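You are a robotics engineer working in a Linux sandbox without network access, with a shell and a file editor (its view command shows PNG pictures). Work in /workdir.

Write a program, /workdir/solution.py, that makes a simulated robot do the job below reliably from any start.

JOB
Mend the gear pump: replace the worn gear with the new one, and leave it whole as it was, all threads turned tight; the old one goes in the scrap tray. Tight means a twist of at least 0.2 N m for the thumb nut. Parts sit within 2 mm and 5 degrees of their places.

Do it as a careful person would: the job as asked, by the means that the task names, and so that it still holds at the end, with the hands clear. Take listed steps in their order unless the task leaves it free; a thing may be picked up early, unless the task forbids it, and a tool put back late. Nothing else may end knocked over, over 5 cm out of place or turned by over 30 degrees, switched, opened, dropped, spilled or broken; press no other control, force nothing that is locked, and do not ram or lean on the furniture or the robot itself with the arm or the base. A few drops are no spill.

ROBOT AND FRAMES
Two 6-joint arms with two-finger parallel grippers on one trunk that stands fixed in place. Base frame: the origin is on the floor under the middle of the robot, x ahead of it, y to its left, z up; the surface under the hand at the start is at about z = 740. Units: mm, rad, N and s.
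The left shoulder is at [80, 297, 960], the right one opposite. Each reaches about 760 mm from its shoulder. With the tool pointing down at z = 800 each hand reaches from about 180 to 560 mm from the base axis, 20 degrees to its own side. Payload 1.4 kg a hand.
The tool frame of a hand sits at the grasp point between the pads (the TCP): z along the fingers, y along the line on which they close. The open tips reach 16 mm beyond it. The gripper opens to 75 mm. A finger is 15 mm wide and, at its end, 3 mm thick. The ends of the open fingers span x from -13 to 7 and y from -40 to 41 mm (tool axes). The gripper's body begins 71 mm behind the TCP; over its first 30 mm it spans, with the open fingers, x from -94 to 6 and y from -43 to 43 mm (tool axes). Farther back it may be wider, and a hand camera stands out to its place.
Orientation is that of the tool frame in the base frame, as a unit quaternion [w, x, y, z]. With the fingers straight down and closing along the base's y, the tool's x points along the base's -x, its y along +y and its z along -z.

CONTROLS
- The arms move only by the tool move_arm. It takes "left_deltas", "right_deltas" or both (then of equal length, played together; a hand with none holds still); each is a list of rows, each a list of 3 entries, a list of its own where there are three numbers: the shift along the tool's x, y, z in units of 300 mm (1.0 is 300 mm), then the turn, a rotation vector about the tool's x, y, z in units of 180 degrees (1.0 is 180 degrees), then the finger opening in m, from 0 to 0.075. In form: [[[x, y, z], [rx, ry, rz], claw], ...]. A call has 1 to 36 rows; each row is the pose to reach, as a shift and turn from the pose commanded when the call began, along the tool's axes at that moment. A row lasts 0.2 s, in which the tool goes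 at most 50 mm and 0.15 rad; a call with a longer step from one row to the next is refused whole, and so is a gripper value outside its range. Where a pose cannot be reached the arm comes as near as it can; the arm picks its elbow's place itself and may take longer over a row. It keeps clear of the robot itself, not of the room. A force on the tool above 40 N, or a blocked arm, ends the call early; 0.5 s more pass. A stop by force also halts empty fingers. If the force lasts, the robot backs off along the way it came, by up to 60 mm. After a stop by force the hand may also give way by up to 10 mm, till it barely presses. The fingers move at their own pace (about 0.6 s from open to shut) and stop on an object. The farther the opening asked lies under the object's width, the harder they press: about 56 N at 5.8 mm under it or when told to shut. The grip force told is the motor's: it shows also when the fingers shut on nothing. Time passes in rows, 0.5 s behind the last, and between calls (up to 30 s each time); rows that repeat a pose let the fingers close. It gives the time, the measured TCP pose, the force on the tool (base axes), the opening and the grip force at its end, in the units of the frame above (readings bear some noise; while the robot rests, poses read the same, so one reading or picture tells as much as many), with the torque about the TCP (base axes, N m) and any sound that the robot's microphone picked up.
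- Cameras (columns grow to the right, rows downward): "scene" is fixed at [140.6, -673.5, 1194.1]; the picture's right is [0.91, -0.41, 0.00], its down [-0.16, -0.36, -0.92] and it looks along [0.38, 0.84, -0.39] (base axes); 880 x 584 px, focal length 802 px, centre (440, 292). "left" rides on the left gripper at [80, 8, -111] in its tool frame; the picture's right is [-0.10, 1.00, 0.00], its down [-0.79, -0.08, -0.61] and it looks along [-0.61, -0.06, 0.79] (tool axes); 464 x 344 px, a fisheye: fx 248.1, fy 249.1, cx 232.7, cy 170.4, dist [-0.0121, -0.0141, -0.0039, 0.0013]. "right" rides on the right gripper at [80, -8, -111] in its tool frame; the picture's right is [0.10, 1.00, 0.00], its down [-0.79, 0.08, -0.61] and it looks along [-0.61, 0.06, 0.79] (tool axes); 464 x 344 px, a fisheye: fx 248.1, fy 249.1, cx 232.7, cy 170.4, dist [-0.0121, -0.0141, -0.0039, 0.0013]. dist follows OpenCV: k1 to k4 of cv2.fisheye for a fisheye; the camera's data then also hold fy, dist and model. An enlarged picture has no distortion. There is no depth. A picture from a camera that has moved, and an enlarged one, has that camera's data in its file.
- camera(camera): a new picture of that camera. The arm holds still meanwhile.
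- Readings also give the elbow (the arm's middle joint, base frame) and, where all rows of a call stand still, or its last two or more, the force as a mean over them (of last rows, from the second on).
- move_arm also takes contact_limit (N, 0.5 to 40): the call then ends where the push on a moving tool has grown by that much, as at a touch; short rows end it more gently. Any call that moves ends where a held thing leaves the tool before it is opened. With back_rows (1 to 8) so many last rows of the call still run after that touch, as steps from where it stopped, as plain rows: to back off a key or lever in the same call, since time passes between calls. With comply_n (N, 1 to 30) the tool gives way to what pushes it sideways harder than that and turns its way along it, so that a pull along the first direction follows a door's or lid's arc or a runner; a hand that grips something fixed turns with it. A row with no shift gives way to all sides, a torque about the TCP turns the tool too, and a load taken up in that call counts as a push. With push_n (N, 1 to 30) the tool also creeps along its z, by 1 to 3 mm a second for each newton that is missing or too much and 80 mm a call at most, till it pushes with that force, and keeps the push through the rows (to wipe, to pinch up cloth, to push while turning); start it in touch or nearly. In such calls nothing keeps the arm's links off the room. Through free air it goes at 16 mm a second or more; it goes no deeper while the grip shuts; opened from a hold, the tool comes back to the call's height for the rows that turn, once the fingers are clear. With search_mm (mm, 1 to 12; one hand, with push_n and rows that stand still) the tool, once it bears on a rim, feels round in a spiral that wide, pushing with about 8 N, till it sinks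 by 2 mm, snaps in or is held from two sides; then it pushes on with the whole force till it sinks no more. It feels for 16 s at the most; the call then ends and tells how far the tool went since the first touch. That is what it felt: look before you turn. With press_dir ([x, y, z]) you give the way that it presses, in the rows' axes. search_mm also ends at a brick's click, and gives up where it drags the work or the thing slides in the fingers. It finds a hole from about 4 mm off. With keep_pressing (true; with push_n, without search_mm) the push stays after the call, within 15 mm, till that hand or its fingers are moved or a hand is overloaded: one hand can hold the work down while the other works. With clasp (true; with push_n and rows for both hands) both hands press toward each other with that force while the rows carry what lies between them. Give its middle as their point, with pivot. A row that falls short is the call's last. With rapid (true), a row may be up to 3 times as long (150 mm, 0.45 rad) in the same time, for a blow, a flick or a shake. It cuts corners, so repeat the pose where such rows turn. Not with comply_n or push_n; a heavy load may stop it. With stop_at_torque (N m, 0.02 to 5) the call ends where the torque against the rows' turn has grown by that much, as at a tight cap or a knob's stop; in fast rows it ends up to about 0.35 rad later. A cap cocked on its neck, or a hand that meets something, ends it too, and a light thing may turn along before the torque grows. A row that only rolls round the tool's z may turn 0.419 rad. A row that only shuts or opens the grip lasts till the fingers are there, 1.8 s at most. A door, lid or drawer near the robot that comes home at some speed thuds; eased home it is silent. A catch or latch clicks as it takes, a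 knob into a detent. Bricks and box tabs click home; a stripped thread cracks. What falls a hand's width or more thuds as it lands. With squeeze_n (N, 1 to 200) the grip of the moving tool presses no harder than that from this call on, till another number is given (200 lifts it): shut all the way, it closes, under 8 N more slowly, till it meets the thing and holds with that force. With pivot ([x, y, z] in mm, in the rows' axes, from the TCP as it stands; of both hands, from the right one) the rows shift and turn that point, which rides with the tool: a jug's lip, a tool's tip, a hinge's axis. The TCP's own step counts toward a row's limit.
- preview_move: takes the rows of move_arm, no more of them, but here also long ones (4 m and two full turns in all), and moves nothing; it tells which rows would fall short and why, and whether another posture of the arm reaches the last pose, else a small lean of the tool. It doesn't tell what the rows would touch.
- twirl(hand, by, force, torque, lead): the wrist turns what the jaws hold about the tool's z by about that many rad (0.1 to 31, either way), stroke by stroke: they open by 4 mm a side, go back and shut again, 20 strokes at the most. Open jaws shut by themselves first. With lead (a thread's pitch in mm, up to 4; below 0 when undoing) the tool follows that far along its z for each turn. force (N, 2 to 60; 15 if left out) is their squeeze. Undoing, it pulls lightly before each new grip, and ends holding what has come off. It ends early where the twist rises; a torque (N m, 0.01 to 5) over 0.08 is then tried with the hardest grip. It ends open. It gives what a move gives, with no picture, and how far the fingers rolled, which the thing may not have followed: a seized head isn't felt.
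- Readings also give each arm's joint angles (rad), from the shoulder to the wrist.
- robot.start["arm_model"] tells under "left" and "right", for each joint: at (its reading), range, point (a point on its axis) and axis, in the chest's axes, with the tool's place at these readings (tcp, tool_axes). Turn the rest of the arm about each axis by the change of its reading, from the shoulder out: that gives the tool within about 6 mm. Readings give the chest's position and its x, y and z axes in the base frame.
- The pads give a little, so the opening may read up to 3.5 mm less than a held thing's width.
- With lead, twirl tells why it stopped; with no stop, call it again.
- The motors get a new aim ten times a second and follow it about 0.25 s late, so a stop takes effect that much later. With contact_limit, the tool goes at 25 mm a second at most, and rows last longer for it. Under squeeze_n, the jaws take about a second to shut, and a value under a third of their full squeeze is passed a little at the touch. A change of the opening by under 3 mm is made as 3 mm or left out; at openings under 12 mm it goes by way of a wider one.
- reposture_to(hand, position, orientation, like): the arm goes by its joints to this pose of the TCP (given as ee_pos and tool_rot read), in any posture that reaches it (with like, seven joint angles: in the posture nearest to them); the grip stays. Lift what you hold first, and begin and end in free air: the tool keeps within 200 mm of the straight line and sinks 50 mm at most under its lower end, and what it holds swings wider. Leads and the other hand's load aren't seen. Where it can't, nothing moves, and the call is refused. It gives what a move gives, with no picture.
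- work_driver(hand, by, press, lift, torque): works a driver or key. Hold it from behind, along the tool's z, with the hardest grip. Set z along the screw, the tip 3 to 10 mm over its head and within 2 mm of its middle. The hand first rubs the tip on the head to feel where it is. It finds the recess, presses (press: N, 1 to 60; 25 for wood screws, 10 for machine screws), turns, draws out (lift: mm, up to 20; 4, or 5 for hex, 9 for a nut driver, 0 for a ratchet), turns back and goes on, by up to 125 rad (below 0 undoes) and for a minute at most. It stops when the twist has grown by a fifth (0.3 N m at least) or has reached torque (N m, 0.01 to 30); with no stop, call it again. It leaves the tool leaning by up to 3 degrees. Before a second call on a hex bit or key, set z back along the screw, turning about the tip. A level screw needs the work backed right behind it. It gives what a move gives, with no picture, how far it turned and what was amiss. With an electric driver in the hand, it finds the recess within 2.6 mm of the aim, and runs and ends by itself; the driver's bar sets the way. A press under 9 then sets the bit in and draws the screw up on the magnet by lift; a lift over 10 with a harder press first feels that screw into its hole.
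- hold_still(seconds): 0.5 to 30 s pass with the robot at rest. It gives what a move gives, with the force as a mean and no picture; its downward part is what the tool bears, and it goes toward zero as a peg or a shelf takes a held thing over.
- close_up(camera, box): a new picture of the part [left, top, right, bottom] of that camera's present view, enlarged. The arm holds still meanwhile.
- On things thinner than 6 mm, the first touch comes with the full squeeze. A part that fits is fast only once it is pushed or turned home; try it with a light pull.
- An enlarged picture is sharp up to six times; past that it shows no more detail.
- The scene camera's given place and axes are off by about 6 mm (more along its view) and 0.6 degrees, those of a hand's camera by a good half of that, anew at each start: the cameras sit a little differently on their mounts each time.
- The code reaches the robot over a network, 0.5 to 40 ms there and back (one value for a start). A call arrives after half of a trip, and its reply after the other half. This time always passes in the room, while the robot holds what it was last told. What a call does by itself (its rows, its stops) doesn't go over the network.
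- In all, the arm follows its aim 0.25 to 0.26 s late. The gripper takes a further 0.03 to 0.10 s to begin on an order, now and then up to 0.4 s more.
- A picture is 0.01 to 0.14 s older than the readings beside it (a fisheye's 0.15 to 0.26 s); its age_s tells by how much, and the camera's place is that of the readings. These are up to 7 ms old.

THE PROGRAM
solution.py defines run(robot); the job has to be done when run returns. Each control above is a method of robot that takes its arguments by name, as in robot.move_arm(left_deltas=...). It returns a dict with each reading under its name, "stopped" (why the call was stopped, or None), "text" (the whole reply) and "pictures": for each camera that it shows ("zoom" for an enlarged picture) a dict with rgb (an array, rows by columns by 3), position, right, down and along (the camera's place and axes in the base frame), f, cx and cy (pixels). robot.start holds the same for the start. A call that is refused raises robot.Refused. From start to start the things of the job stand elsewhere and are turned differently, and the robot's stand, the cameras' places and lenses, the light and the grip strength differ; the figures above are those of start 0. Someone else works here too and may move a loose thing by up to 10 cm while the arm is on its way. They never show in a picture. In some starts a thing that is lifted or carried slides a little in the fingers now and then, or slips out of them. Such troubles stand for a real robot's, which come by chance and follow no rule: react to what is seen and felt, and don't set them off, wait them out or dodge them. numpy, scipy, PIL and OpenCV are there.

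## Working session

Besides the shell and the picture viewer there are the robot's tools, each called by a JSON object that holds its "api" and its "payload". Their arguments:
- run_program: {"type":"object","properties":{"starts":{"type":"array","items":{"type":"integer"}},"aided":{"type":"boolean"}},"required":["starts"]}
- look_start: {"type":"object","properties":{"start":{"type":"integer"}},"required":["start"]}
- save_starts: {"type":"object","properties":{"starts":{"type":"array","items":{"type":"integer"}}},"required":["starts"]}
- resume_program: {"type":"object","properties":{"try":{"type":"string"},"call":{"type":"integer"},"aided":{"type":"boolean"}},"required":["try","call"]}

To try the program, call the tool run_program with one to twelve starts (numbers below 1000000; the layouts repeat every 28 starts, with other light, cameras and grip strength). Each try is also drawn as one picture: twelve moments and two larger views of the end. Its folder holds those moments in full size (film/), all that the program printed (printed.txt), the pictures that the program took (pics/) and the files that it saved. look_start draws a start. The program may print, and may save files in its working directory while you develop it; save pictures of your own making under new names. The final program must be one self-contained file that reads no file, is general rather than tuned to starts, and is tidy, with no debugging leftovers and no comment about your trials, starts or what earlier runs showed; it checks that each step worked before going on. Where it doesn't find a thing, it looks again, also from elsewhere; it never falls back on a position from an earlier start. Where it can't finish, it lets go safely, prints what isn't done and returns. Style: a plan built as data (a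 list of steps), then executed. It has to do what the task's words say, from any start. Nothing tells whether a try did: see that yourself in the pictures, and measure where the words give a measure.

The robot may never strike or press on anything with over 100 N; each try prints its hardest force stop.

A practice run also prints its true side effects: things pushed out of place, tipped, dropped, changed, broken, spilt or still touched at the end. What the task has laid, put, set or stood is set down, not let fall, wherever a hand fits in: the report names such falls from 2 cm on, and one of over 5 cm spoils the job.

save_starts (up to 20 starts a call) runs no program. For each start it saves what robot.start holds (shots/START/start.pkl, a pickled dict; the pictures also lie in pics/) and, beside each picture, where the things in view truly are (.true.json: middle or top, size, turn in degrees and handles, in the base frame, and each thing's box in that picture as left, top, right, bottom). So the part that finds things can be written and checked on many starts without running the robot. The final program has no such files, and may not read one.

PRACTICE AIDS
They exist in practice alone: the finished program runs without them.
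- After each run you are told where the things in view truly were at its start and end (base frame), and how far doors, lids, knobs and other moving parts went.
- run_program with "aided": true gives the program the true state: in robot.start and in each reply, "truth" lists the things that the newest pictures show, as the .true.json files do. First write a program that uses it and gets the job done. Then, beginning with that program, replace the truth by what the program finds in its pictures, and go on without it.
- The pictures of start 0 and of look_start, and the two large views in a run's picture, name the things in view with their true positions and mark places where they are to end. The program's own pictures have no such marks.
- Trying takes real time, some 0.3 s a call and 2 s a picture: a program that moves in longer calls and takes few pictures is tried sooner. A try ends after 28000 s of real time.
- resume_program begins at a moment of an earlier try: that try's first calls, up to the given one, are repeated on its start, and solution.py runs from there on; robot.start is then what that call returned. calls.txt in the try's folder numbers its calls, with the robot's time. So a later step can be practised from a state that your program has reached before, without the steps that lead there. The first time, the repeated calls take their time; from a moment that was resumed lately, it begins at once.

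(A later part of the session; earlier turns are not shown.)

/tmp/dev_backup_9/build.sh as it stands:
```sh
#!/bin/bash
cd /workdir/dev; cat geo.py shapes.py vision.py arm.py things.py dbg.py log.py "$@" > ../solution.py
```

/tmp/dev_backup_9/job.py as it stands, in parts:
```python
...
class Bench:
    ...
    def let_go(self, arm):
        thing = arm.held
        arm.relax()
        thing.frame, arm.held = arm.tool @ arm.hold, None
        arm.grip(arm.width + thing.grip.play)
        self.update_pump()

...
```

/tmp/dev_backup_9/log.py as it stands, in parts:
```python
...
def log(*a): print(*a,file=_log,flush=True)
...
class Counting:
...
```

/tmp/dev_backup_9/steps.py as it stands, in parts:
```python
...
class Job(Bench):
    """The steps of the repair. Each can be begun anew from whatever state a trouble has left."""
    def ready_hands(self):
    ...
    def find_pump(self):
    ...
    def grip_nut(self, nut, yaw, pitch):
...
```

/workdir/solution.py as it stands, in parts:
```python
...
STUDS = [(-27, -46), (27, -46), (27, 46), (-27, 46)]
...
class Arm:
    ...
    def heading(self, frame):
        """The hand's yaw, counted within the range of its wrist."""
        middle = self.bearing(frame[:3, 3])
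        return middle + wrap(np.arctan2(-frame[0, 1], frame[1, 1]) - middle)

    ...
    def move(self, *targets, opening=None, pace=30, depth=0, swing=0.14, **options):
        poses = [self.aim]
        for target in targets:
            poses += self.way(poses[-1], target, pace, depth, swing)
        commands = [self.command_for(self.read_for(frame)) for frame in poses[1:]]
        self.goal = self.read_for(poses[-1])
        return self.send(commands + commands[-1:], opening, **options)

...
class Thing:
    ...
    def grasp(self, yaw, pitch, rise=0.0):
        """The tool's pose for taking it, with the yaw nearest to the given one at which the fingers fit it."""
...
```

```bash
cd /workdir/runs; for d in 056_start172 056_start178; do echo == $d; sed -n '/^STEP 20/,$p' $d/log.txt | grep 'STEP\|twist' | cut -c1-110; done; ls 062_start195/film 062_start203/film; ls 062_start195/pics/*.png | wc -l
```

```text
== 056_start172
STEP 20 tighten thumb nut 1 call 2161 t 3163.7
  twist 9 0.26 lag 1.9 [-0.11 -0.12  0.2 ] [ 2.5 -1.4  1.4] 24.4
  twist 13 0.31 lag 2.1 [-0.04 -0.09  0.25] [-6.7  1.   1.3] 24.4
  twist 17 0.33 lag 2.3 [-0.11 -0.15  0.25] [ 1.3 -1.8  2. ] 24.4
  twist 20 0.38 lag 2.5 [-0.04 -0.06  0.32] [ 1.8 -0.4  1.6] 24.4
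  twist 24 0.41 lag 2.8 [-0.11 -0.06  0.34] [ 2.3 -1.5  1.1] 24.4
  twist 27 0.48 lag 3.2 [-0.08  0.    0.41] [ 5.8 -2.8  0.5] 24.4
  twist 31 0.53 lag 3.5 [-0.06 -0.06  0.45] [ 2.8 -1.4  2. ] 24.4
STEP 21 tighten thumb nut 3 call 2179 t 3182.2
  twist 9 0.33 lag 2.4 [-0.19 -0.13  0.25] [ 3.2 -1.8  0.3] 24.6
  twist 13 0.41 lag 2.7 [0.08 0.03 0.35] [ 3.  -2.3  2.1] 24.6
  twist 16 0.43 lag 2.9 [-0.13 -0.06  0.35] [-0.4  0.  -0.2] 24.6
  twist 19 0.53 lag 3.2 [-0.05 -0.12  0.49] [-5.7  1.8 -0.1] 24.9
  twist 23 0.59 lag 3.7 [ 0.19 -0.02  0.53] [ 2.2 -2.8  1.9] 24.9
STEP 22 tighten thumb nut 2 call 2194 t 3198.3
  twist 9 0.28 lag 1.9 [0.24 0.14 0.24] [ 3.1 -1.2  1.5] 24.9
  twist 13 0.40 lag 2.5 [-0.02  0.    0.35] [ 2.4 -0.6  1. ] 24.9
  twist 16 0.43 lag 2.7 [-0.01 -0.02  0.39] [-0.6 -0.2  0.6] 24.9
  twist 20 0.38 lag 2.2 [0.05 0.03 0.37] [ 3.3 -1.6  2.3] 24.6
  twist 23 0.32 lag 2.0 [0.13 0.06 0.29] [-0.1 -1.1  2.4] 24.4
  twist 27 0.34 lag 2.0 [0.07 0.02 0.33] [1.1 0.  1.2] 24.4
  twist 30 0.45 lag 2.9 [0.17 0.18 0.4 ] [ 2.4 -2.3  0.9] 24.1
  twist 34 0.51 lag 3.3 [ 0.15 -0.02  0.45] [-2.3 -0.8 -0.1] 24.1
  twist 37 0.58 lag 3.6 [ 0.21 -0.08  0.53] [-0.3 -2.1  0.3] 24.1
STEP 23 tighten thumb nut 4 call 2214 t 3218.2
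  twist 9 0.36 lag 2.4 [-0.22 -0.1   0.31] [ 0.9 -1.2  1.5] 24.4
  twist 13 0.46 lag 3.1 [-0.24 -0.13  0.39] [ 2.  -1.5  2.1] 24.4
  twist 16 0.51 lag 3.0 [-0.02 -0.05  0.49] [-4.3  1.   1.2] 24.4
STEP 24 take the hands clear call 2228 t 3233.0
== 056_start178
STEP 20 tighten thumb nut 1 call 1219 t 2326.4
  twist 9 0.33 lag 2.2 [ 0.02 -0.15  0.28] [ 2.4 -1.4  2. ] 24.5
  twist 13 0.41 lag 2.7 [-0.01 -0.08  0.35] [ 2.4 -1.7  1.1] 24.5
  twist 16 0.48 lag 3.0 [ 0.01 -0.09  0.43] [ 2.  -1.5  2. ] 24.5
  twist 19 0.52 lag 3.3 [ 0.12 -0.01  0.46] [ 2.7 -2.   1.5] 24.5
STEP 21 tighten thumb nut 3 call 1235 t 2345.3
  twist 9 0.24 lag 1.9 [ 0.01 -0.07  0.16] [-5.1  0.1  1.9] 24.5
  twist 14 0.37 lag 2.5 [-0.08 -0.1   0.31] [ 2.1 -0.5  2.3] 24.5
  twist 17 0.42 lag 2.7 [-0.04 -0.05  0.36] [ 1.  -1.1  2.5] 24.5
  twist 21 0.46 lag 3.0 [0.07 0.06 0.4 ] [ 4.5 -1.3  1.9] 24.5
  twist 24 0.52 lag 3.3 [0.06 0.03 0.46] [ 3.2 -1.2  1.5] 24.5
STEP 22 tighten thumb nut 2 call 1253 t 2363.9
  twist 9 0.27 lag 1.7 [-0.06 -0.12  0.25] [ 2.6 -1.9 -0.2] 24.5
  twist 13 0.33 lag 2.1 [-0.07 -0.05  0.29] [ 3.1 -1.7  0.4] 24.2
  twist 17 0.35 lag 2.2 [-0.04 -0.02  0.32] [ 0.3 -0.6  0.6] 24.2
  twist 20 0.41 lag 2.5 [-0.11 -0.1   0.38] [ 2.5 -1.4 -0.6] 24.2
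  twist 24 0.48 lag 2.8 [-0.1  -0.07  0.48] [ 3.4 -1.9  0.7] 24.2
  twist 27 0.52 lag 3.0 [ 0.03 -0.13  0.52] [-9.   1.4  0. ] 24.2
STEP 23 tighten thumb nut 4 call 1272 t 2383.4
  twist 9 0.35 lag 2.5 [-0.11 -0.03  0.26] [-0.2  0.3  1.3] 24.5
  twist 13 0.44 lag 2.7 [ 0.17 -0.1   0.4 ] [-5.5 -0.2  1.9] 24.5
  twist 16 0.49 lag 3.2 [-0.05  0.    0.41] [-0.6 -0.4  0.8] 24.5
  twist 19 0.59 lag 3.5 [0.23 0.03 0.57] [-0.8 -1.7  1.2] 24.5
STEP 24 take the hands clear call 1288 t 2400.2
062_start195/film:
00_0s.png
01_54s.png
02_110s.png
03_186s.png
04_302s.png
05_496s.png
06_700s.png
07_908s.png
08_1118s.png
09_1380s.png
10_1696s.png
11_1998s.png

062_start203/film:
00_0s.png
01_55s.png
02_132s.png
03_218s.png
04_349s.png
05_542s.png
06_746s.png
07_1025s.png
08_1262s.png
09_1554s.png
10_1832s.png
11_2241s.png
115
```

View /workdir/runs/062_start195/film.png

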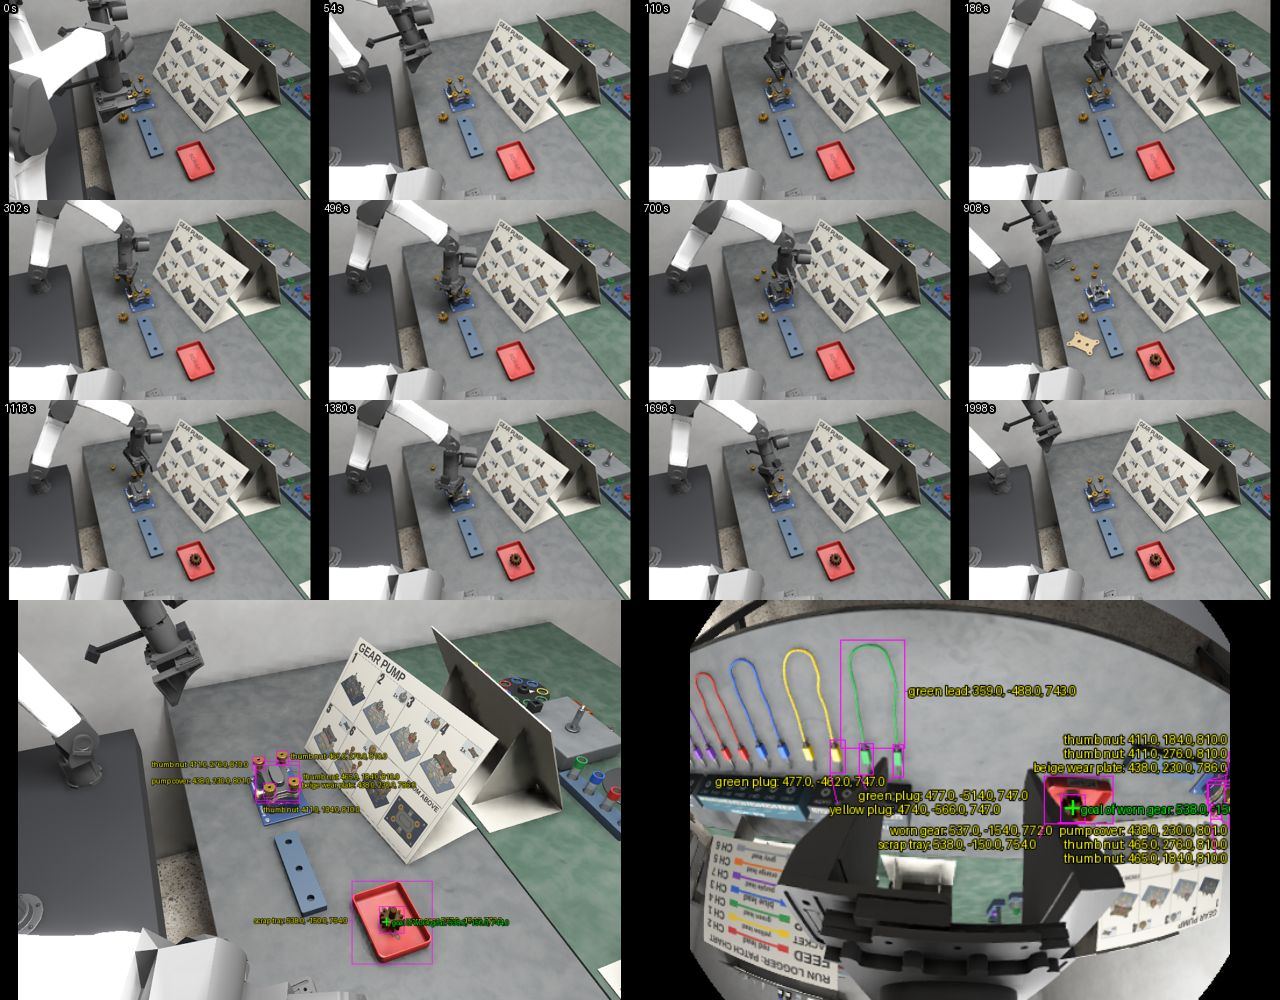

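View /workdir/runs/062_start203/film.png

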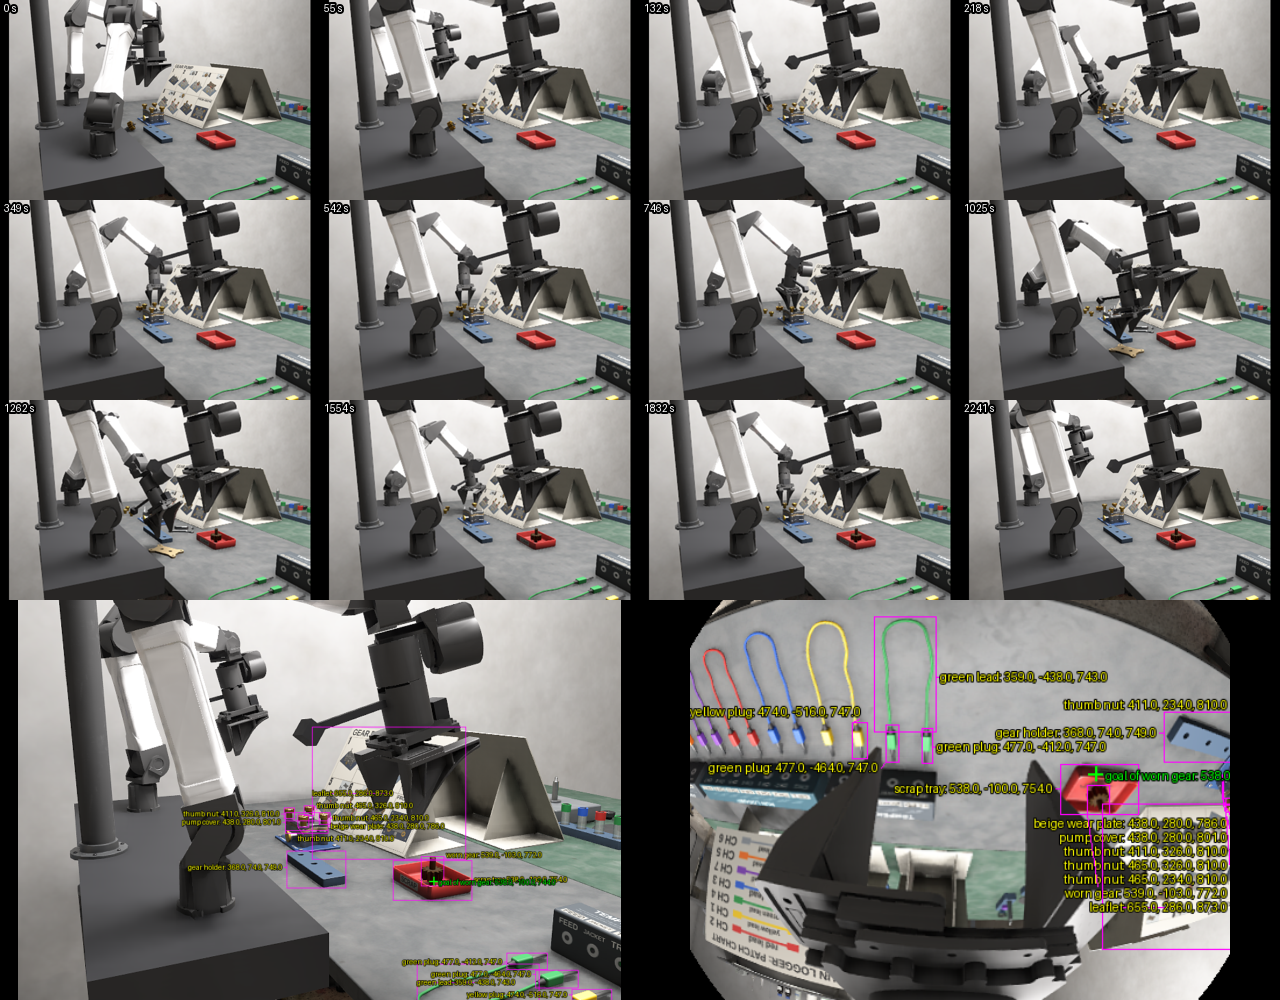

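```bash
cd /workdir/dev; cat > /tmp/r.py <<'E'
def run(robot):
    job = Job(Counting(robot)); job.ready_hands(); job.find_pump(); arm=job.left
    for index in (2,3,0,1):
        nut=job.nuts[index]; pitch, low, high = job.sweep(STUDS[index])
        log('NUT', nut.frame[:3,3].round(), np.degrees([pitch,low,high]).round())
        first=max(low,(low+high)/2-0.6)
        job.grip_nut(nut, first, pitch)
        yaws=list(first+np.radians(np.r_[np.arange(1.5,15,1.5),np.arange(15,61,5)]))
        def sweep(tag,ys,rise=0):
            out=[]
            for yaw in ys:
                arm.move(nut.grasp(yaw,pitch,rise),depth=9.5)
                out.append(f'{np.degrees(arm.heading(arm.tool)-first):.0f}:{arm.torque[2]:.2f}/{10*(arm.heading(arm.tool)-yaw):.2f}')
            log(tag,' '.join(out))
        sweep('  loosen ',yaws)
        sweep('  tighten',yaws[::-1][1:10]+list(first+np.radians([10,5,0,-3,-6])))
        job.let_go(arm)
E
./build.sh job.py steps.py main.py devrun.py /tmp/r.py; cd /tmp; python -c "import runpy; runpy.run_path('/workdir/solution.py')" && echo built; tail -1 /workdir/runs/062_start197/calls.txt
```

```text
built
1092 2030.0 s move_arm
```

{"api": "resume_program", "payload": {"try": "062_start197", "call": 1092}}

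```text
start 197: the program crashed; ended at 2030 s after 0 calls; force stops 0; side effects: none; picture: runs/063_start197/film.png
truly, at the start (base frame, mm): new gear middle [437.0, 202.0, 768.0], turned -20.0 degrees; beige wear plate middle [538.0, 230.0, 786.0], turned -90.0 degrees; pump cover middle [538.0, 230.0, 801.0], turned -90.0 degrees; thumb nut middle [511.0, 276.0, 810.0], turned -90.0 degrees; thumb nut middle [565.0, 276.0, 810.0], turned -90.0 degrees; thumb nut middle [511.0, 184.0, 810.0], turned -90.0 degrees; thumb nut middle [565.0, 184.0, 810.0], turned -90.0 degrees; scrap top [638.0, -150.0, 744.0], turned -90.0 degrees; gear holder middle [518.0, 10.0, 749.0], turned -90.0 degrees; scrap tray middle [638.0, -150.0, 754.0], turned -90.0 degrees
truly, at the end (base frame, mm): new gear middle [538.0, 212.0, 778.0], turned -15.0 degrees; beige wear plate middle [538.0, 230.0, 786.0], turned -90.0 degrees; pump cover middle [538.0, 230.0, 801.0], turned -90.0 degrees; thumb nut middle [511.0, 276.0, 810.0], turned -104.0 degrees; thumb nut middle [565.0, 276.0, 810.0], turned 53.0 degrees; thumb nut middle [511.0, 184.0, 810.0], turned -119.0 degrees; thumb nut middle [565.0, 184.0, 810.0], turned -57.0 degrees; worn gear middle [637.0, -151.0, 772.0], turned -123.0 degrees; scrap top [638.0, -150.0, 744.0], turned -90.0 degrees; green lead middle [459.0, -488.0, 743.0]; green plug middle [577.0, -462.0, 747.0], turned -90.0 degrees; green plug middle [577.0, -514.0, 747.0], turned -90.0 degrees; yellow plug middle [574.0, -566.0, 747.0], turned -90.0 degrees
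Traceback (most recent call last):
  File "solution.py", line 2250, in run
    job = Job(Counting(robot)); job.ready_hands(); job.find_pump(); arm=job.left
  File "solution.py", line 1196, in __init__
    self.left, self.right = Arm(robot, "left"), Arm(robot, "right")
                            ~~~^^^^^^^^^^^^^^^
  File "solution.py", line 586, in __init__
    self.lens = robot.start["pictures"][side]
                ~~~~~~~~~~~~~~~~~~~~~~~^^^^^^
KeyError: 'left'
```

```bash
cp /tmp/final_2.py /workdir/solution.py; cd /workdir/runs; grep 'NUT\|loosen\|tighten\|closed' 063_start197/log.txt
```

```text
(no output)
```

```bash
cd /workdir; cmp solution.py /tmp/final_2.py && echo same; cat /tmp/r.py; cat dev/build.sh; cat dev/devrun.py; wc -l solution.py
```

```text
same
def run(robot):
    job = Job(Counting(robot)); job.ready_hands(); job.find_pump(); arm=job.left
    for index in (2,3,0,1):
        nut=job.nuts[index]; pitch, low, high = job.sweep(STUDS[index])
        log('NUT', nut.frame[:3,3].round(), np.degrees([pitch,low,high]).round())
        first=max(low,(low+high)/2-0.6)
        job.grip_nut(nut, first, pitch)
        yaws=list(first+np.radians(np.r_[np.arange(1.5,15,1.5),np.arange(15,61,5)]))
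        def sweep(tag,ys,rise=0):
            out=[]
            for yaw in ys:
                arm.move(nut.grasp(yaw,pitch,rise),depth=9.5)
                out.append(f'{np.degrees(arm.heading(arm.tool)-first):.0f}:{arm.torque[2]:.2f}/{10*(arm.heading(arm.tool)-yaw):.2f}')
            log(tag,' '.join(out))
        sweep('  loosen ',yaws)
        sweep('  tighten',yaws[::-1][1:10]+list(first+np.radians([10,5,0,-3,-6])))
        job.let_go(arm)
#!/bin/bash
cd /workdir/dev; cat geo.py shapes.py vision.py arm.py things.py dbg.py log.py "$@" > ../solution.py

_STEP=[0];_DROPS={}
def play(job, first, last):
    for index in range(first, last):
        mark(job, index); log('STEP', index, PLAN[index][0], 'call', _R[0].n, 't', _R[0].t); _STEP[0]=index
        if not carry_out(job, _R[0], *PLAN[index]):
            print('FAILED at', index); return
    mark(job, last)
_send=Arm.send
def _dropping(self, commands, opening=None, **options):
    thing=self.held;when=_DROPS.get(_STEP[0])
    if thing is not None and when is not None and thing.seat is None:
        if not hasattr(thing,'t1') or thing.t1[0]!=_STEP[0]: thing.t1=(_STEP[0],0)
        rows=thing.t1[1];thing.t1=(_STEP[0],rows+len(commands))
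        if rows+len(commands)>when:
            del _DROPS[_STEP[0]];k=max(1,when-rows)
            _send(self,commands[:k],opening,**options);self.held=None
            _send(self,commands[k-1:k],min(75,self.width+14));_send(self,commands[k-1:k],0);self.held=thing
            self.check_hold()
    return _send(self,commands,opening,**options)
Arm.send=_dropping
def upgrade(job):
    for t in job.things:
        t.pulls=getattr(t,'pulls',[]);t.astray=getattr(t,'astray',False);t.failed_grasps=getattr(t,'failed_grasps',[])
        if not isinstance(getattr(t,'grip',None),tuple): t.grip=t.kind.grips[0]
    for a in (job.left,job.right):
        if not hasattr(a,'border'): a.border=job.pump.frame[1,3]+WORK_ZONE[1] if a is job.left else np.inf
        if not hasattr(a,'first_doubt'): a.first_doubt=np.diag(np.r_[a.OFFSETS,a.PLAY,0,0,0]**2)
        if not hasattr(a,'table_colours'): a.table_colours=[np.zeros(3)]
    if not hasattr(job,'zone'): job.zone=(CELLS[...,1]>job.pump.frame[1,3]-560)&(CELLS[...,1]<job.pump.frame[1,3]+460)
    if job.clutter.shape!=CELLS.shape[:2]: job.clutter,job.bare_votes=(np.pad(a,((0,0),(50,10))) for a in (job.clutter,job.bare_votes))
    if job.left.landmark is not None and job.left.border < np.inf:
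        front, right, job.left.border = job.pump.frame[[0, 1, 1], 3] + WORK_ZONE
        job.zone = (CELLS[..., 0] > front) & (CELLS[..., 1] > right) & (CELLS[..., 1] < job.left.border - 20)
    return job
2124 solution.py
```

```bash
cd /workdir/dev; python - <<'E'
s=open('/tmp/r.py').read()
s=s.replace("    job = Job(Counting(robot)); job.ready_hands()","    for side in ('left','right','scene'):\n        robot.start['pictures'][side] = robot.camera(camera=side)['pictures'][side]\n    job = Job(Counting(robot)); job.ready_hands()")
open('/tmp/r.py','w').write(s)
E
cat dbg.py | head -80; grep -n "def tighten" -A60 steps.py; grep -n "def __init__" -A30 job.py | head -80
```

```text
from PIL import Image
def overlay(view,parts,frame,blockers=(),up=2,color=(255,0,255)):
    im=cv2.resize(view.rgb,None,fx=up,fy=up,interpolation=cv2.INTER_CUBIC)
    p,t=visible_edges(view,parts,frame,blockers)
    for u,v in view.project(apply(frame,p))*up: cv2.circle(im,(int(u*8-4),int(v*8-4)),8,color,-1,cv2.LINE_AA,3)
    return im
def tile(ims,out='/tmp/m.png',cols=3,w=None):
    if w: ims=[cv2.resize(i,(w,int(w*i.shape[0]/i.shape[1])),interpolation=cv2.INTER_AREA) for i in ims]
    H=max(i.shape[0] for i in ims);W=max(i.shape[1] for i in ims)
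    M=np.zeros((H*((len(ims)+cols-1)//cols),W*min(cols,len(ims)),3),np.uint8)
    for k,i in enumerate(ims): M[k//cols*H:k//cols*H+i.shape[0],k%cols*W:k%cols*W+i.shape[1]]=i
    Image.fromarray(M).save(out)
def given(pic):
    u,_,v=np.linalg.svd(np.array([pic['right'],pic['down'],pic['along']]).T)
    return pose(pic['position'],u@v)
np.set_printoptions(precision=2,suppress=True,linewidth=200)
330:    def tighten(self, index):
331-        """Turns a nut on in small steps, till the twist is well over what is asked for, friction of the joints included."""
332-        arm, nut = self.left, self.nuts[index]
333-        pitch, low, high = self.sweep(STUDS[index])
334-        first = min(high, (low + high) / 2 + 0.7)
335-        self.grip_nut(nut, first, pitch)
336-        for _ in range(4):
337-            yaw, twists = first, [0, 0]
338-            while yaw > max(low + 0.1, first - 2):
339-                yaw -= np.clip(TIGHT - twists[-1], 0.15, 0.4) / 2.5
340-                arm.move(nut.grasp(yaw, pitch), depth=9.5)
341-                lag = arm.heading(arm.tool) - yaw
342-                twists.append((arm.torque[2] + 10 * lag) / 2)
343-                log(f'  twist {np.degrees(first - yaw):.0f} {twists[-1]:.2f} lag {np.degrees(lag):.1f}', arm.torque, arm.force, arm.width)  #DEV
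344-                if min(twists[-2:]) > TIGHT:
345-                    return self.let_go(arm)
346-            self.regrip(nut, first, pitch)
347-        raise Trouble("a thumb nut does not get tight")
348-
349-    def clear_hands(self):
350-        for arm in (self.left, self.right):
351-            self.park(arm)
352-
353-    def empty_hands(self):
354-        for arm in (self.left, self.right):
355-            if arm.held and arm.held.seat is not None:
356-                self.let_go(arm)
357-            elif arm.held:
358-                self.put_aside(arm)
359-
360-    def recover(self):
361-        """Brings things back in order after a trouble: the hands empty, and each loose part known and on the table."""
362-        self.empty_hands()
363-        for thing in (self.new_gear, self.worn_gear, self.plate, self.cover, *self.nuts):
364-            if thing.astray and thing.seat is not None:
365-                self.lies_in(thing, thing.seat)
366-            if thing.frame is not None and (thing.lost or thing.astray):
367-                self.find(self.arm_for(thing.middle), thing)
368-                scrapped = thing is self.worn_gear and self.in_tray()
369-                if thing.astray and not scrapped and (len(thing.failed_grasps) > 2 or not self.pass_on(thing, self.left)):
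370-                    self.drag_clear(self.arm_for(thing.middle), thing)
371-                    raise Trouble(f"the {thing.name} lay where it could not be gripped")
372-                thing.astray = False
373-
374-
375-CROSSWISE = (0, 2, 1, 3)
376-PLAN = [
377-    ("get the hands ready", Job.ready_hands),
378-    ("find the pump", Job.find_pump),
379-    ("find the new gear, the tray and free places", Job.survey),
380-    ("stand the new gear up within reach", Job.lay_out_new_gear),
381-    *[(f"take off thumb nut {index + 1}", Job.unscrew, index) for index in range(4)],
382-    ("take off the cover", Job.lift_off, "cover", "left"),
383-    ("take off the wear plate", Job.lift_off, "plate", "left"),
384-    ("tell the worn gear from the sound one", Job.tell_gears_apart),
385-    ("take out the worn gear", Job.lift_off, "worn_gear", "right"),
386-    ("put the worn gear in the scrap tray", Job.scrap_worn_gear),
387-    ("fit the new gear", Job.fit_new_gear),
388-    ("put the wear plate back", Job.put_back, "plate", PLATE_SEAT),
389-    ("put the cover back", Job.put_back, "cover", COVER_SEAT),
390-    *[(f"screw on thumb nut {index + 1}", Job.screw_on, index) for index in CROSSWISE],
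17:    def __init__(self, robot):
18-        self.left, self.right = Arm(robot, "left"), Arm(robot, "right")
19-        self.pump, self.holder, self.tray = Thing("pump"), Thing("gear holder"), Thing("scrap tray")
20-        self.new_gear, self.worn_gear, self.sound_gear = Thing("new gear"), Thing("worn gear"), Thing("sound gear")
21-        self.plate, self.cover = Thing("wear plate", pose([0, 0, PLATE_SEAT])), Thing("cover", pose([0, 0, COVER_SEAT]))
22-        self.nuts = [Thing("thumb nut", pose([x, y, NUT_SEAT])) for x, y in STUDS]
23-        self.things = [self.pump, self.holder, self.tray, self.new_gear, self.worn_gear, self.sound_gear,
24-                       self.plate, self.cover, *self.nuts]
25-        self.bare_votes, self.clutter = np.zeros((2, *CELLS.shape[:2]))
26-        self.zone = np.ones(CELLS.shape[:2], bool)
27-        self.update_pump()
28-
29-    def update_pump(self):
30-        seated = [thing for thing in self.things if thing.seat is not None]
31-        self.pump.parts = [(HOUSING, pose())] + [(thing.shape, thing.seat) for thing in seated]
32-        if self.pump.frame is not None:
33-            for thing in seated:
34-                thing.frame, thing.lost = self.pump.frame @ thing.seat, False
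35-
36-    def standing(self, *but):
37-        """The things that rest at known places."""
38-        return [thing for thing in self.things if thing.frame is not None and not thing.lost
39-                and thing not in (self.left.held, self.right.held, *but)]
40-
41-    def arm_for(self, point):
42-        return self.left if point[1] > -60 else self.right
43-
44-    def blockers(self, arm, thing):
45-        """What may hide a thing from the arm's camera."""
46-        others = [other for other in self.standing(thing) if not (thing is self.pump and other.seat is not None)]
47-        held = [(arm.held.shape, arm.tool @ arm.hold)] if arm.held else []
```

```bash
cd /workdir/dev; ./build.sh job.py steps.py main.py devrun.py /tmp/r.py; cat log.py; grep -n "def ready_hands" -A25 steps.py job.py; grep -n "def find_pump" -A40 steps.py job.py; tail -5 ../tries/062_start197/calls.txt 2>/dev/null || ls ..
```

```text
import time,pickle,os,sys
_log=open('log.txt','w');_R=[None];_N=[0]
def log(*a): print(*a,file=_log,flush=True)
def short(r): return ' | '.join(l for l in r['text'].split('\n') if not l.startswith(('left_','right_','chest','t:')) and 'joints allow' not in l)
def dd(d): return np.r_[d[:3],np.degrees(d[3:])].round(1)
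def shot(tag,view,parts,fit,blockers=()):
    _N[0]+=1;n=f'{_R[0].n if _R[0] else 0:04d}_{tag.replace(" ","")}'
    os.makedirs('o',exist_ok=True)
    Image.fromarray(overlay(view,parts,fit.frame,blockers,up=1)).save(f'o/{n}.jpg',quality=88)
    pickle.dump(dict(jpg=cv2.imencode('.jpg',view.rgb,[cv2.IMWRITE_JPEG_QUALITY,95])[1],focal=view.focal,middle=view.middle,dist=view.dist,place=view.place,frame=fit.frame,
        parts=[(_name(s),p) for s,p in parts],blockers=[(_name(s),p) for s,p in blockers]),open(f'o/{n}.pkl','wb'))
def _shapes(): return dict(HOUSING=HOUSING,PLATE=PLATE,COVER=COVER,NUT=NUT,GEAR=GEAR,TRAY=TRAY,HOLDER=HOLDER,F0=FINGERS[-1],F1=FINGERS[1])
def _name(s): return next(k for k,v in _shapes().items() if v is s)
class Counting:
    def __init__(s,robot,n=0): s.r=robot;s.n=n;s.start=robot.start;s.Refused=robot.Refused;s.last=robot.start;s.t=0;_R[0]=s
    def __getattr__(s,name):
        if name.startswith('__'): raise AttributeError(name)
        f=getattr(s.r,name)
        def g(**k):
            s.last=f(**k);s.n+=1;s.t=s.last.get('t') or s.t;return s.last
        return g
class _P(pickle.Pickler):
    def persistent_id(s,o):
        if isinstance(o,Shape): return 'S'+_name(o)
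        if isinstance(o,Kind): return 'K'+next(k for k,v in KINDS.items() if v is o)
        if isinstance(o,Counting): return 'R'
        if isinstance(o,type) and o.__name__ in ('Job','Arm','Thing','Seat','Spot','Way','Grip'): return 'C'+o.__name__
class _U(pickle.Unpickler):
    def persistent_load(s,k): return _R[0] if k=='R' else _shapes()[k[1:]] if k[0]=='S' else KINDS[k[1:]] if k[0]=='K' else globals()[k[1:]]
def mark(job,index):
    n=_R[0].n;_P(open(f'state{n}.pkl','wb')).dump((job,index));log(f'MARK call {n} t {_R[0].t} next step {index}')
def restore(robot,run,n):
    Counting(robot,n);return _U(open(f'/workdir/runs/{run}/state{n}.pkl','rb')).load()
steps.py:12:    def ready_hands(self):
steps.py-13-        for arm in (self.right, self.left):
steps.py-14-            self.park(arm)
steps.py-15-            for yaw in (0.5, -0.5, 0):
steps.py-16-                arm.pause()
steps.py-17-                if arm.calibrate():
steps.py-18-                    break
steps.py-19-                arm.move(tool_pose(arm.aim[:3, 3], yaw, EASY_PITCH))
steps.py-20-
steps.py-21-    def over_pump(self, off, yaw, reach=10):
steps.py-22-        arm = self.left
steps.py-23-        self.travel(arm, arm.within_reach(tool_pose(self.pump.frame[:3, 3] + off, yaw, EASY_PITCH)), 75)
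steps.py-24-        return self.sight(arm, reach)
steps.py-25-
steps.py-26-    def find_pump(self):
steps.py-27-        arm = self.left
steps.py-28-        arm.forget()
steps.py-29-        self.pump.lost = True
steps.py-30-        for vantage in VANTAGES:
steps.py-31-            self.scan(arm, vantage, [self.holder, self.pump])
steps.py-32-            if not self.pump.lost:
steps.py-33-                break
steps.py-34-        else:
steps.py-35-            raise Trouble("the pump was not found")
steps.py-36-        self.holder.lost = True
steps.py-37-        arm.set_landmark(self.pump.frame)
steps.py:26:    def find_pump(self):
steps.py-27-        arm = self.left
steps.py-28-        arm.forget()
steps.py-29-        self.pump.lost = True
steps.py-30-        for vantage in VANTAGES:
steps.py-31-            self.scan(arm, vantage, [self.holder, self.pump])
steps.py-32-            if not self.pump.lost:
steps.py-33-                break
steps.py-34-        else:
steps.py-35-            raise Trouble("the pump was not found")
steps.py-36-        self.holder.lost = True
steps.py-37-        arm.set_landmark(self.pump.frame)
steps.py-38-        self.sight(arm, 30)
steps.py-39-        views = [self.over_pump(off, yaw, 14) for off, yaw in
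steps.py-40-                 (((-50, 0, 170), 0), ((-40, 70, 140), -1.1), ((-40, -70, 140), 0.9), ((-30, 0, 130), 0))]
steps.py-41-        if views.count(None) > 1:
steps.py-42-            raise Trouble("the pump was not seen well")
steps.py-43-        front, right, arm.border = self.pump.frame[[0, 1, 1], 3] + WORK_ZONE
steps.py-44-        self.zone = (CELLS[..., 0] > front) & (CELLS[..., 1] > right) & (CELLS[..., 1] < arm.border - 20)
steps.py-45-
steps.py-46-    def survey(self):
steps.py-47-        wanted = [self.tray, self.holder, self.new_gear]
steps.py-48-        x, y = self.pump.frame[:2, 3]
steps.py-49-        for count, vantage in enumerate([(x - 170, y + 200), (x - 170, y), (x - 170, y - 200), (x - 70, y - 260)] + VANTAGES):
steps.py-50-            self.scan(self.left, vantage, wanted)
steps.py-51-            if count >= 3 and not any(thing.lost for thing in wanted):
steps.py-52-                break
steps.py-53-        for thing in (self.tray, self.new_gear):
steps.py-54-            if thing.lost:
steps.py-55-                self.find(self.right, thing)
steps.py-56-        self.note_clutter()
steps.py-57-        Image.fromarray(np.uint8(np.dstack([self.clutter, (self.bare_votes > 0) * 120, self.clutter * 0]))[::-1, ::-1]).save('map.png')  #DEV
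steps.py-58-
steps.py-59-    def lay_out_new_gear(self):
steps.py-60-        self.bring_near(self.left, self.new_gear, Seat(self.pump, pose([0, 0, 75]), 0), range(0, 30, 5))
steps.py-61-
steps.py-62-    def sweep(self, stud):
steps.py-63-        """The pitch, and the least and greatest yaw, with which the left hand can turn the nut on a stud."""
steps.py-64-        arm, head, best = self.left, apply(self.pump.frame, [*stud, NUT_SEAT + HEAD]), (0, None)
steps.py-65-        yaws = arm.bearing(head) + np.radians(np.arange(-130, 131, 5))
steps.py-66-        for pitch in np.radians([15, 20, 25, 30]):
dev
pics
runs
shots
solution.py
start0
```

{"api": "resume_program", "payload": {"try": "062_start197", "call": 1092}}

```text
start 197: the program ran to its end; ended at 2236 s after 205 calls; force stops 0; side effects: none; picture: runs/064_start197/film.png
truly, at the start (base frame, mm): new gear middle [437.0, 202.0, 768.0], turned -20.0 degrees; beige wear plate middle [538.0, 230.0, 786.0], turned -90.0 degrees; pump cover middle [538.0, 230.0, 801.0], turned -90.0 degrees; thumb nut middle [511.0, 276.0, 810.0], turned -90.0 degrees; thumb nut middle [565.0, 276.0, 810.0], turned -90.0 degrees; thumb nut middle [511.0, 184.0, 810.0], turned -90.0 degrees; thumb nut middle [565.0, 184.0, 810.0], turned -90.0 degrees; scrap top [638.0, -150.0, 744.0], turned -90.0 degrees; gear holder middle [518.0, 10.0, 749.0], turned -90.0 degrees; scrap tray middle [638.0, -150.0, 754.0], turned -90.0 degrees
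truly, at the end (base frame, mm): beige wear plate middle [538.0, 230.0, 786.0], turned -90.0 degrees; pump cover middle [538.0, 230.0, 801.0], turned -90.0 degrees; thumb nut middle [511.0, 276.0, 810.0], turned -111.0 degrees; thumb nut middle [565.0, 276.0, 810.0], turned 52.0 degrees; thumb nut middle [511.0, 184.0, 810.0], turned -124.0 degrees; thumb nut middle [565.0, 184.0, 810.0], turned -62.0 degrees; worn gear middle [637.0, -151.0, 772.0], turned -123.0 degrees; scrap top [638.0, -150.0, 744.0], turned -90.0 degrees; leaflet middle [722.0, 161.0, 873.0], turned -92.0 degrees; gear holder middle [518.0, 10.0, 749.0], turned -90.0 degrees; green lead middle [459.0, -488.0, 743.0]; green plug middle [577.0, -462.0, 747.0], turned -90.0 degrees; green plug middle [577.0, -514.0, 747.0], turned -90.0 degrees; yellow plug middle [574.0, -566.0, 747.0], turned -90.0 degrees
```

```bash
cd /workdir; cp /tmp/final_2.py solution.py; grep -E "NUT|loosen|tighten" runs/064_start197/log.txt
```

```text
NUT [505. 187. 798.] [  15. -124.   96.]
  loosen  0:-0.10/-0.20 2:-0.24/-0.24 2:-0.27/-0.37 4:-0.38/-0.37 5:-0.40/-0.43 6:-0.40/-0.48 8:-0.46/-0.42 10:-0.28/-0.42 11:-0.30/-0.41 13:-0.25/-0.33 19:-0.21/-0.26 24:-0.15/-0.18 29:-0.08/-0.17 34:-0.06/-0.11 39:-0.05/-0.09 44:-0.07/-0.16 49:-0.05/-0.15 54:-0.02/-0.13 59:-0.03/-0.16
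  tighten 55:0.07/0.07 50:0.02/0.06 45:0.09/0.07 40:0.04/0.07 36:0.05/0.12 31:0.07/0.18 26:0.16/0.17 21:0.20/0.24 17:0.22/0.30 12:0.31/0.38 8:0.40/0.46 3:0.43/0.55 1:0.53/0.61 -2:0.58/0.63
NUT [559. 186. 798.] [ 15. -93.  67.]
  loosen  0:-0.08/-0.20 1:-0.18/-0.27 3:-0.26/-0.33 4:-0.36/-0.40 5:-0.38/-0.45 6:-0.41/-0.47 8:-0.39/-0.50 9:-0.36/-0.46 11:-0.34/-0.42 12:-0.32/-0.47 18:-0.29/-0.34 23:-0.17/-0.26 29:-0.18/-0.22 34:-0.06/-0.15 39:-0.09/-0.10 44:-0.07/-0.10 49:-0.06/-0.09 54:-0.07/-0.14 59:-0.07/-0.12
  tighten 55:0.07/0.06 50:0.05/0.01 46:0.01/0.10 40:0.09/0.02 36:0.05/0.09 31:0.16/0.13 26:0.19/0.17 21:0.17/0.24 17:0.28/0.36 13:0.33/0.44 8:0.41/0.52 3:0.49/0.59 1:0.57/0.62 -2:0.59/0.64
NUT [561. 279. 798.] [ 15. -92.  88.]
  loosen  0:-0.14/-0.22 1:-0.34/-0.38 2:-0.39/-0.37 4:-0.42/-0.38 5:-0.31/-0.35 7:-0.29/-0.34 9:-0.22/-0.29 10:-0.24/-0.28 12:-0.28/-0.30 13:-0.17/-0.27 19:-0.14/-0.25 24:-0.10/-0.19 29:-0.07/-0.09 35:-0.09/-0.05 40:-0.01/-0.08 44:-0.03/-0.13 49:-0.05/-0.11 55:-0.03/-0.07 60:-0.02/-0.08
  tighten 56:0.03/0.10 51:0.07/0.17 46:0.06/0.09 41:0.05/0.12 36:0.03/0.13 31:0.05/0.15 26:0.11/0.16 21:0.14/0.20 16:0.15/0.25 12:0.22/0.33 7:0.29/0.38 3:0.39/0.49 -0:0.42/0.51 -3:0.44/0.54
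NUT [508. 278. 798.] [  15. -113.  107.]
  loosen  1:-0.21/-0.16 1:-0.21/-0.27 3:-0.23/-0.28 5:-0.18/-0.25 6:-0.25/-0.24 7:-0.29/-0.31 8:-0.33/-0.37 10:-0.35/-0.42 12:-0.35/-0.33 13:-0.33/-0.38 18:-0.30/-0.31 24:-0.18/-0.19 29:-0.13/-0.13 34:-0.10/-0.10 39:-0.06/-0.10 45:-0.06/-0.05 50:-0.03/-0.05 55:-0.05/-0.07 60:-0.06/-0.05
  tighten 56:0.05/0.13 51:0.03/0.15 46:0.03/0.11 41:0.03/0.14 36:0.10/0.22 31:0.11/0.21 27:0.18/0.32 22:0.23/0.40 17:0.30/0.44 13:0.38/0.53 8:0.51/0.59 4:0.50/0.65 1:0.60/0.73 -1:0.61/0.80
```

```bash
cd /workdir; cmp solution.py /tmp/final_2.py && echo same; python -m py_compile solution.py && echo compiles; python -m pyflakes solution.py 2>&1 | head; grep -nE "#DEV|\blog\(|open\(|pickle|\.save\(|truth|imwrite|TODO|XXX|start[0-9]" solution.py; grep -n "print(" solution.py; grep -nE "^(import|from) " solution.py; sed -n 1,20p solution.py; sed -n '/^CROSSWISE/,$p' solution.py
```

```text
same
compiles
python3.13: No module named pyflakes
727:            stretch = abs(np.log(self.elbow_angle(command) / self.elbow_angle(start)))
1003:    return np.log(cv2.GaussianBlur(view.rgb.astype(np.float32), (0, 0), 0.8) + 8)
1845:        red, _, blue = np.log(np.median(sample(view.rgb, view.project(face)[None])[0], 0) + 8.0)
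2105:            print(f"While trying to {label}: {trouble}.")
2114:            print(f"While leaving off: {trouble}.")
2122:            print("Not done:", "; ".join(step[0] for step in PLAN[index:]))
2124:    print("The pump is mended, and the worn gear is in the scrap tray.")
7:import contextlib
8:import copy
9:import functools
10:import itertools
11:from collections import namedtuple
13:import cv2
14:import numpy as np
15:from scipy import ndimage
16:from scipy.spatial.transform import Rotation
"""Mends the gear pump: opens it, swaps the worn gear for the new one, and closes it tight again.

Things are found by fitting their edges to the hand cameras' pictures, and the same fits correct the arms'
readings. The job is the list PLAN at the end. Units are mm, rad and N.
"""

import contextlib
import copy
import functools
import itertools
from collections import namedtuple

import cv2
import numpy as np
from scipy import ndimage
from scipy.spatial.transform import Rotation

UP = np.array([0.0, 0.0, 1.0])
TABLE = 740.0

CROSSWISE = (0, 2, 1, 3)
PLAN = [
    ("get the hands ready", Job.ready_hands),
    ("find the pump", Job.find_pump),
    ("find the new gear, the tray and free places", Job.survey),
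    ("stand the new gear up within reach", Job.lay_out_new_gear),
    *[(f"take off thumb nut {index + 1}", Job.unscrew, index) for index in range(4)],
    ("take off the cover", Job.lift_off, "cover", "left"),
    ("take off the wear plate", Job.lift_off, "plate", "left"),
    ("tell the worn gear from the sound one", Job.tell_gears_apart),
    ("take out the worn gear", Job.lift_off, "worn_gear", "right"),
    ("put the worn gear in the scrap tray", Job.scrap_worn_gear),
    ("fit the new gear", Job.fit_new_gear),
    ("put the wear plate back", Job.put_back, "plate", PLATE_SEAT),
    ("put the cover back", Job.put_back, "cover", COVER_SEAT),
    *[(f"screw on thumb nut {index + 1}", Job.screw_on, index) for index in CROSSWISE],
    *[(f"tighten thumb nut {index + 1}", Job.tighten, index) for index in CROSSWISE],
    ("take the hands clear", Job.clear_hands),
]

TRIES = 8


def carry_out(job, robot, label, action, *args):
    """Tries a step of the plan till it has worked; tells if it did."""
    for _ in range(TRIES):
        try:
            job.recover()
            action(job, *args)
            return True
        except (Trouble, robot.Refused, ValueError, cv2.error) as trouble:
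            print(f"While trying to {label}: {trouble}.")
    return False


def leave_off(job, robot):
    for action in (job.empty_hands, job.empty_hands, job.clear_hands):
        try:
            action()
        except (Trouble, robot.Refused) as trouble:
            print(f"While leaving off: {trouble}.")


def run(robot):
    job = Job(robot)
    for index, step in enumerate(PLAN):
        if not carry_out(job, robot, *step):
            leave_off(job, robot)
            print("Not done:", "; ".join(step[0] for step in PLAN[index:]))
            return
    print("The pump is mended, and the worn gear is in the scrap tray.")
```

```bash
cd /workdir; for d in runs/061_* runs/062_*; do echo "== $d"; cat $d/printed.txt | cut -c1-160; done
```

```text
== runs/061_start182
While trying to take off thumb nut 3: the thumb nut slipped out of the fingers.
While trying to take off the wear plate: the wear plate slipped out of the fingers.
While trying to fit the new gear: the new gear slipped out of the fingers.
The pump is mended, and the worn gear is in the scrap tray.
== runs/061_start183
The pump is mended, and the worn gear is in the scrap tray.
== runs/061_start184
While trying to fit the new gear: the new gear was not seen where it had been.
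The pump is mended, and the worn gear is in the scrap tray.
== runs/061_start185
While trying to put the wear plate back: the wear plate was not seen where it had been.
The pump is mended, and the worn gear is in the scrap tray.
== runs/061_start186
While trying to put the worn gear in the scrap tray: the worn gear was not seen where it had been.
The pump is mended, and the worn gear is in the scrap tray.
== runs/061_start187
The pump is mended, and the worn gear is in the scrap tray.
== runs/061_start188
While trying to put the cover back: the cover slipped out of the fingers.
The pump is mended, and the worn gear is in the scrap tray.
== runs/061_start189
The pump is mended, and the worn gear is in the scrap tray.
== runs/061_start190
While trying to fit the new gear: the new gear was not seen where it had been.
The pump is mended, and the worn gear is in the scrap tray.
== runs/061_start191
The pump is mended, and the worn gear is in the scrap tray.
== runs/062_start192
The pump is mended, and the worn gear is in the scrap tray.
== runs/062_start193
The pump is mended, and the worn gear is in the scrap tray.
== runs/062_start194
While trying to take off the cover: the cover slipped out of the fingers.
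While trying to fit the new gear: the new gear slipped out of the fingers.
The pump is mended, and the worn gear is in the scrap tray.
== runs/062_start195
While trying to screw on thumb nut 2: the thumb nut was not seen where it had been.
The pump is mended, and the worn gear is in the scrap tray.
== runs/062_start196
The pump is mended, and the worn gear is in the scrap tray.
== runs/062_start197
The pump is mended, and the worn gear is in the scrap tray.
== runs/062_start198
The pump is mended, and the worn gear is in the scrap tray.
== runs/062_start199
The pump is mended, and the worn gear is in the scrap tray.
== runs/062_start200
The pump is mended, and the worn gear is in the scrap tray.
== runs/062_start201
While trying to stand the new gear up within reach: the new gear was not seen where it had been.
The pump is mended, and the worn gear is in the scrap tray.
== runs/062_start202
While trying to stand the new gear up within reach: the new gear was not seen where it had been.
While trying to put the worn gear in the scrap tray: the worn gear was not seen where it had been.
The pump is mended, and the worn gear is in the scrap tray.
== runs/062_start203
While trying to stand the new gear up within reach: the new gear was not seen where it had been.
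While trying to stand the new gear up within reach: the new gear slipped out of the fingers.
While trying to put the wear plate back: the wear plate was not seen where it had been.
The pump is mended, and the worn gear is in the scrap tray.
```

```bash
cd /workdir; ls runs/062_start192 runs/062_start192/film | head -40; python - <<'E'
from PIL import Image
import glob
ims=[]
for d in sorted(glob.glob('runs/062_start*')):
    f=sorted(glob.glob(d+'/film/*'))[-1]
    im=Image.open(f).convert('RGB'); print(f, im.size)
    ims.append(im.resize((600,int(600*im.size[1]/im.size[0]))))
H=max(i.size[1] for i in ims)
M=Image.new('RGB',(1800,H*4))
for k,i in enumerate(ims): M.paste(i,(k%3*600,k//3*H))
M.save('/tmp/ends62.png')
E
```

```text
runs/062_start192:
calls.txt
film
film.png
pics
printed.txt
solution.py

runs/062_start192/film:
00_0s.png
01_54s.png
02_102s.png
03_166s.png
04_285s.png
05_446s.png
06_731s.png
07_902s.png
08_1113s.png
09_1378s.png
10_1704s.png
11_2021s.png
runs/062_start192/film/11_2021s.png (640, 400)
runs/062_start193/film/11_2079s.png (640, 400)
runs/062_start194/film/11_2189s.png (640, 400)
runs/062_start195/film/11_1998s.png (640, 400)
runs/062_start196/film/11_1940s.png (640, 400)
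runs/062_start197/film/11_2030s.png (640, 400)
runs/062_start198/film/11_2108s.png (640, 400)
runs/062_start199/film/11_1932s.png (640, 400)
runs/062_start200/film/11_2460s.png (640, 400)
runs/062_start201/film/11_2432s.png (640, 400)
runs/062_start202/film/11_2102s.png (640, 400)
runs/062_start203/film/11_2241s.png (640, 400)
```

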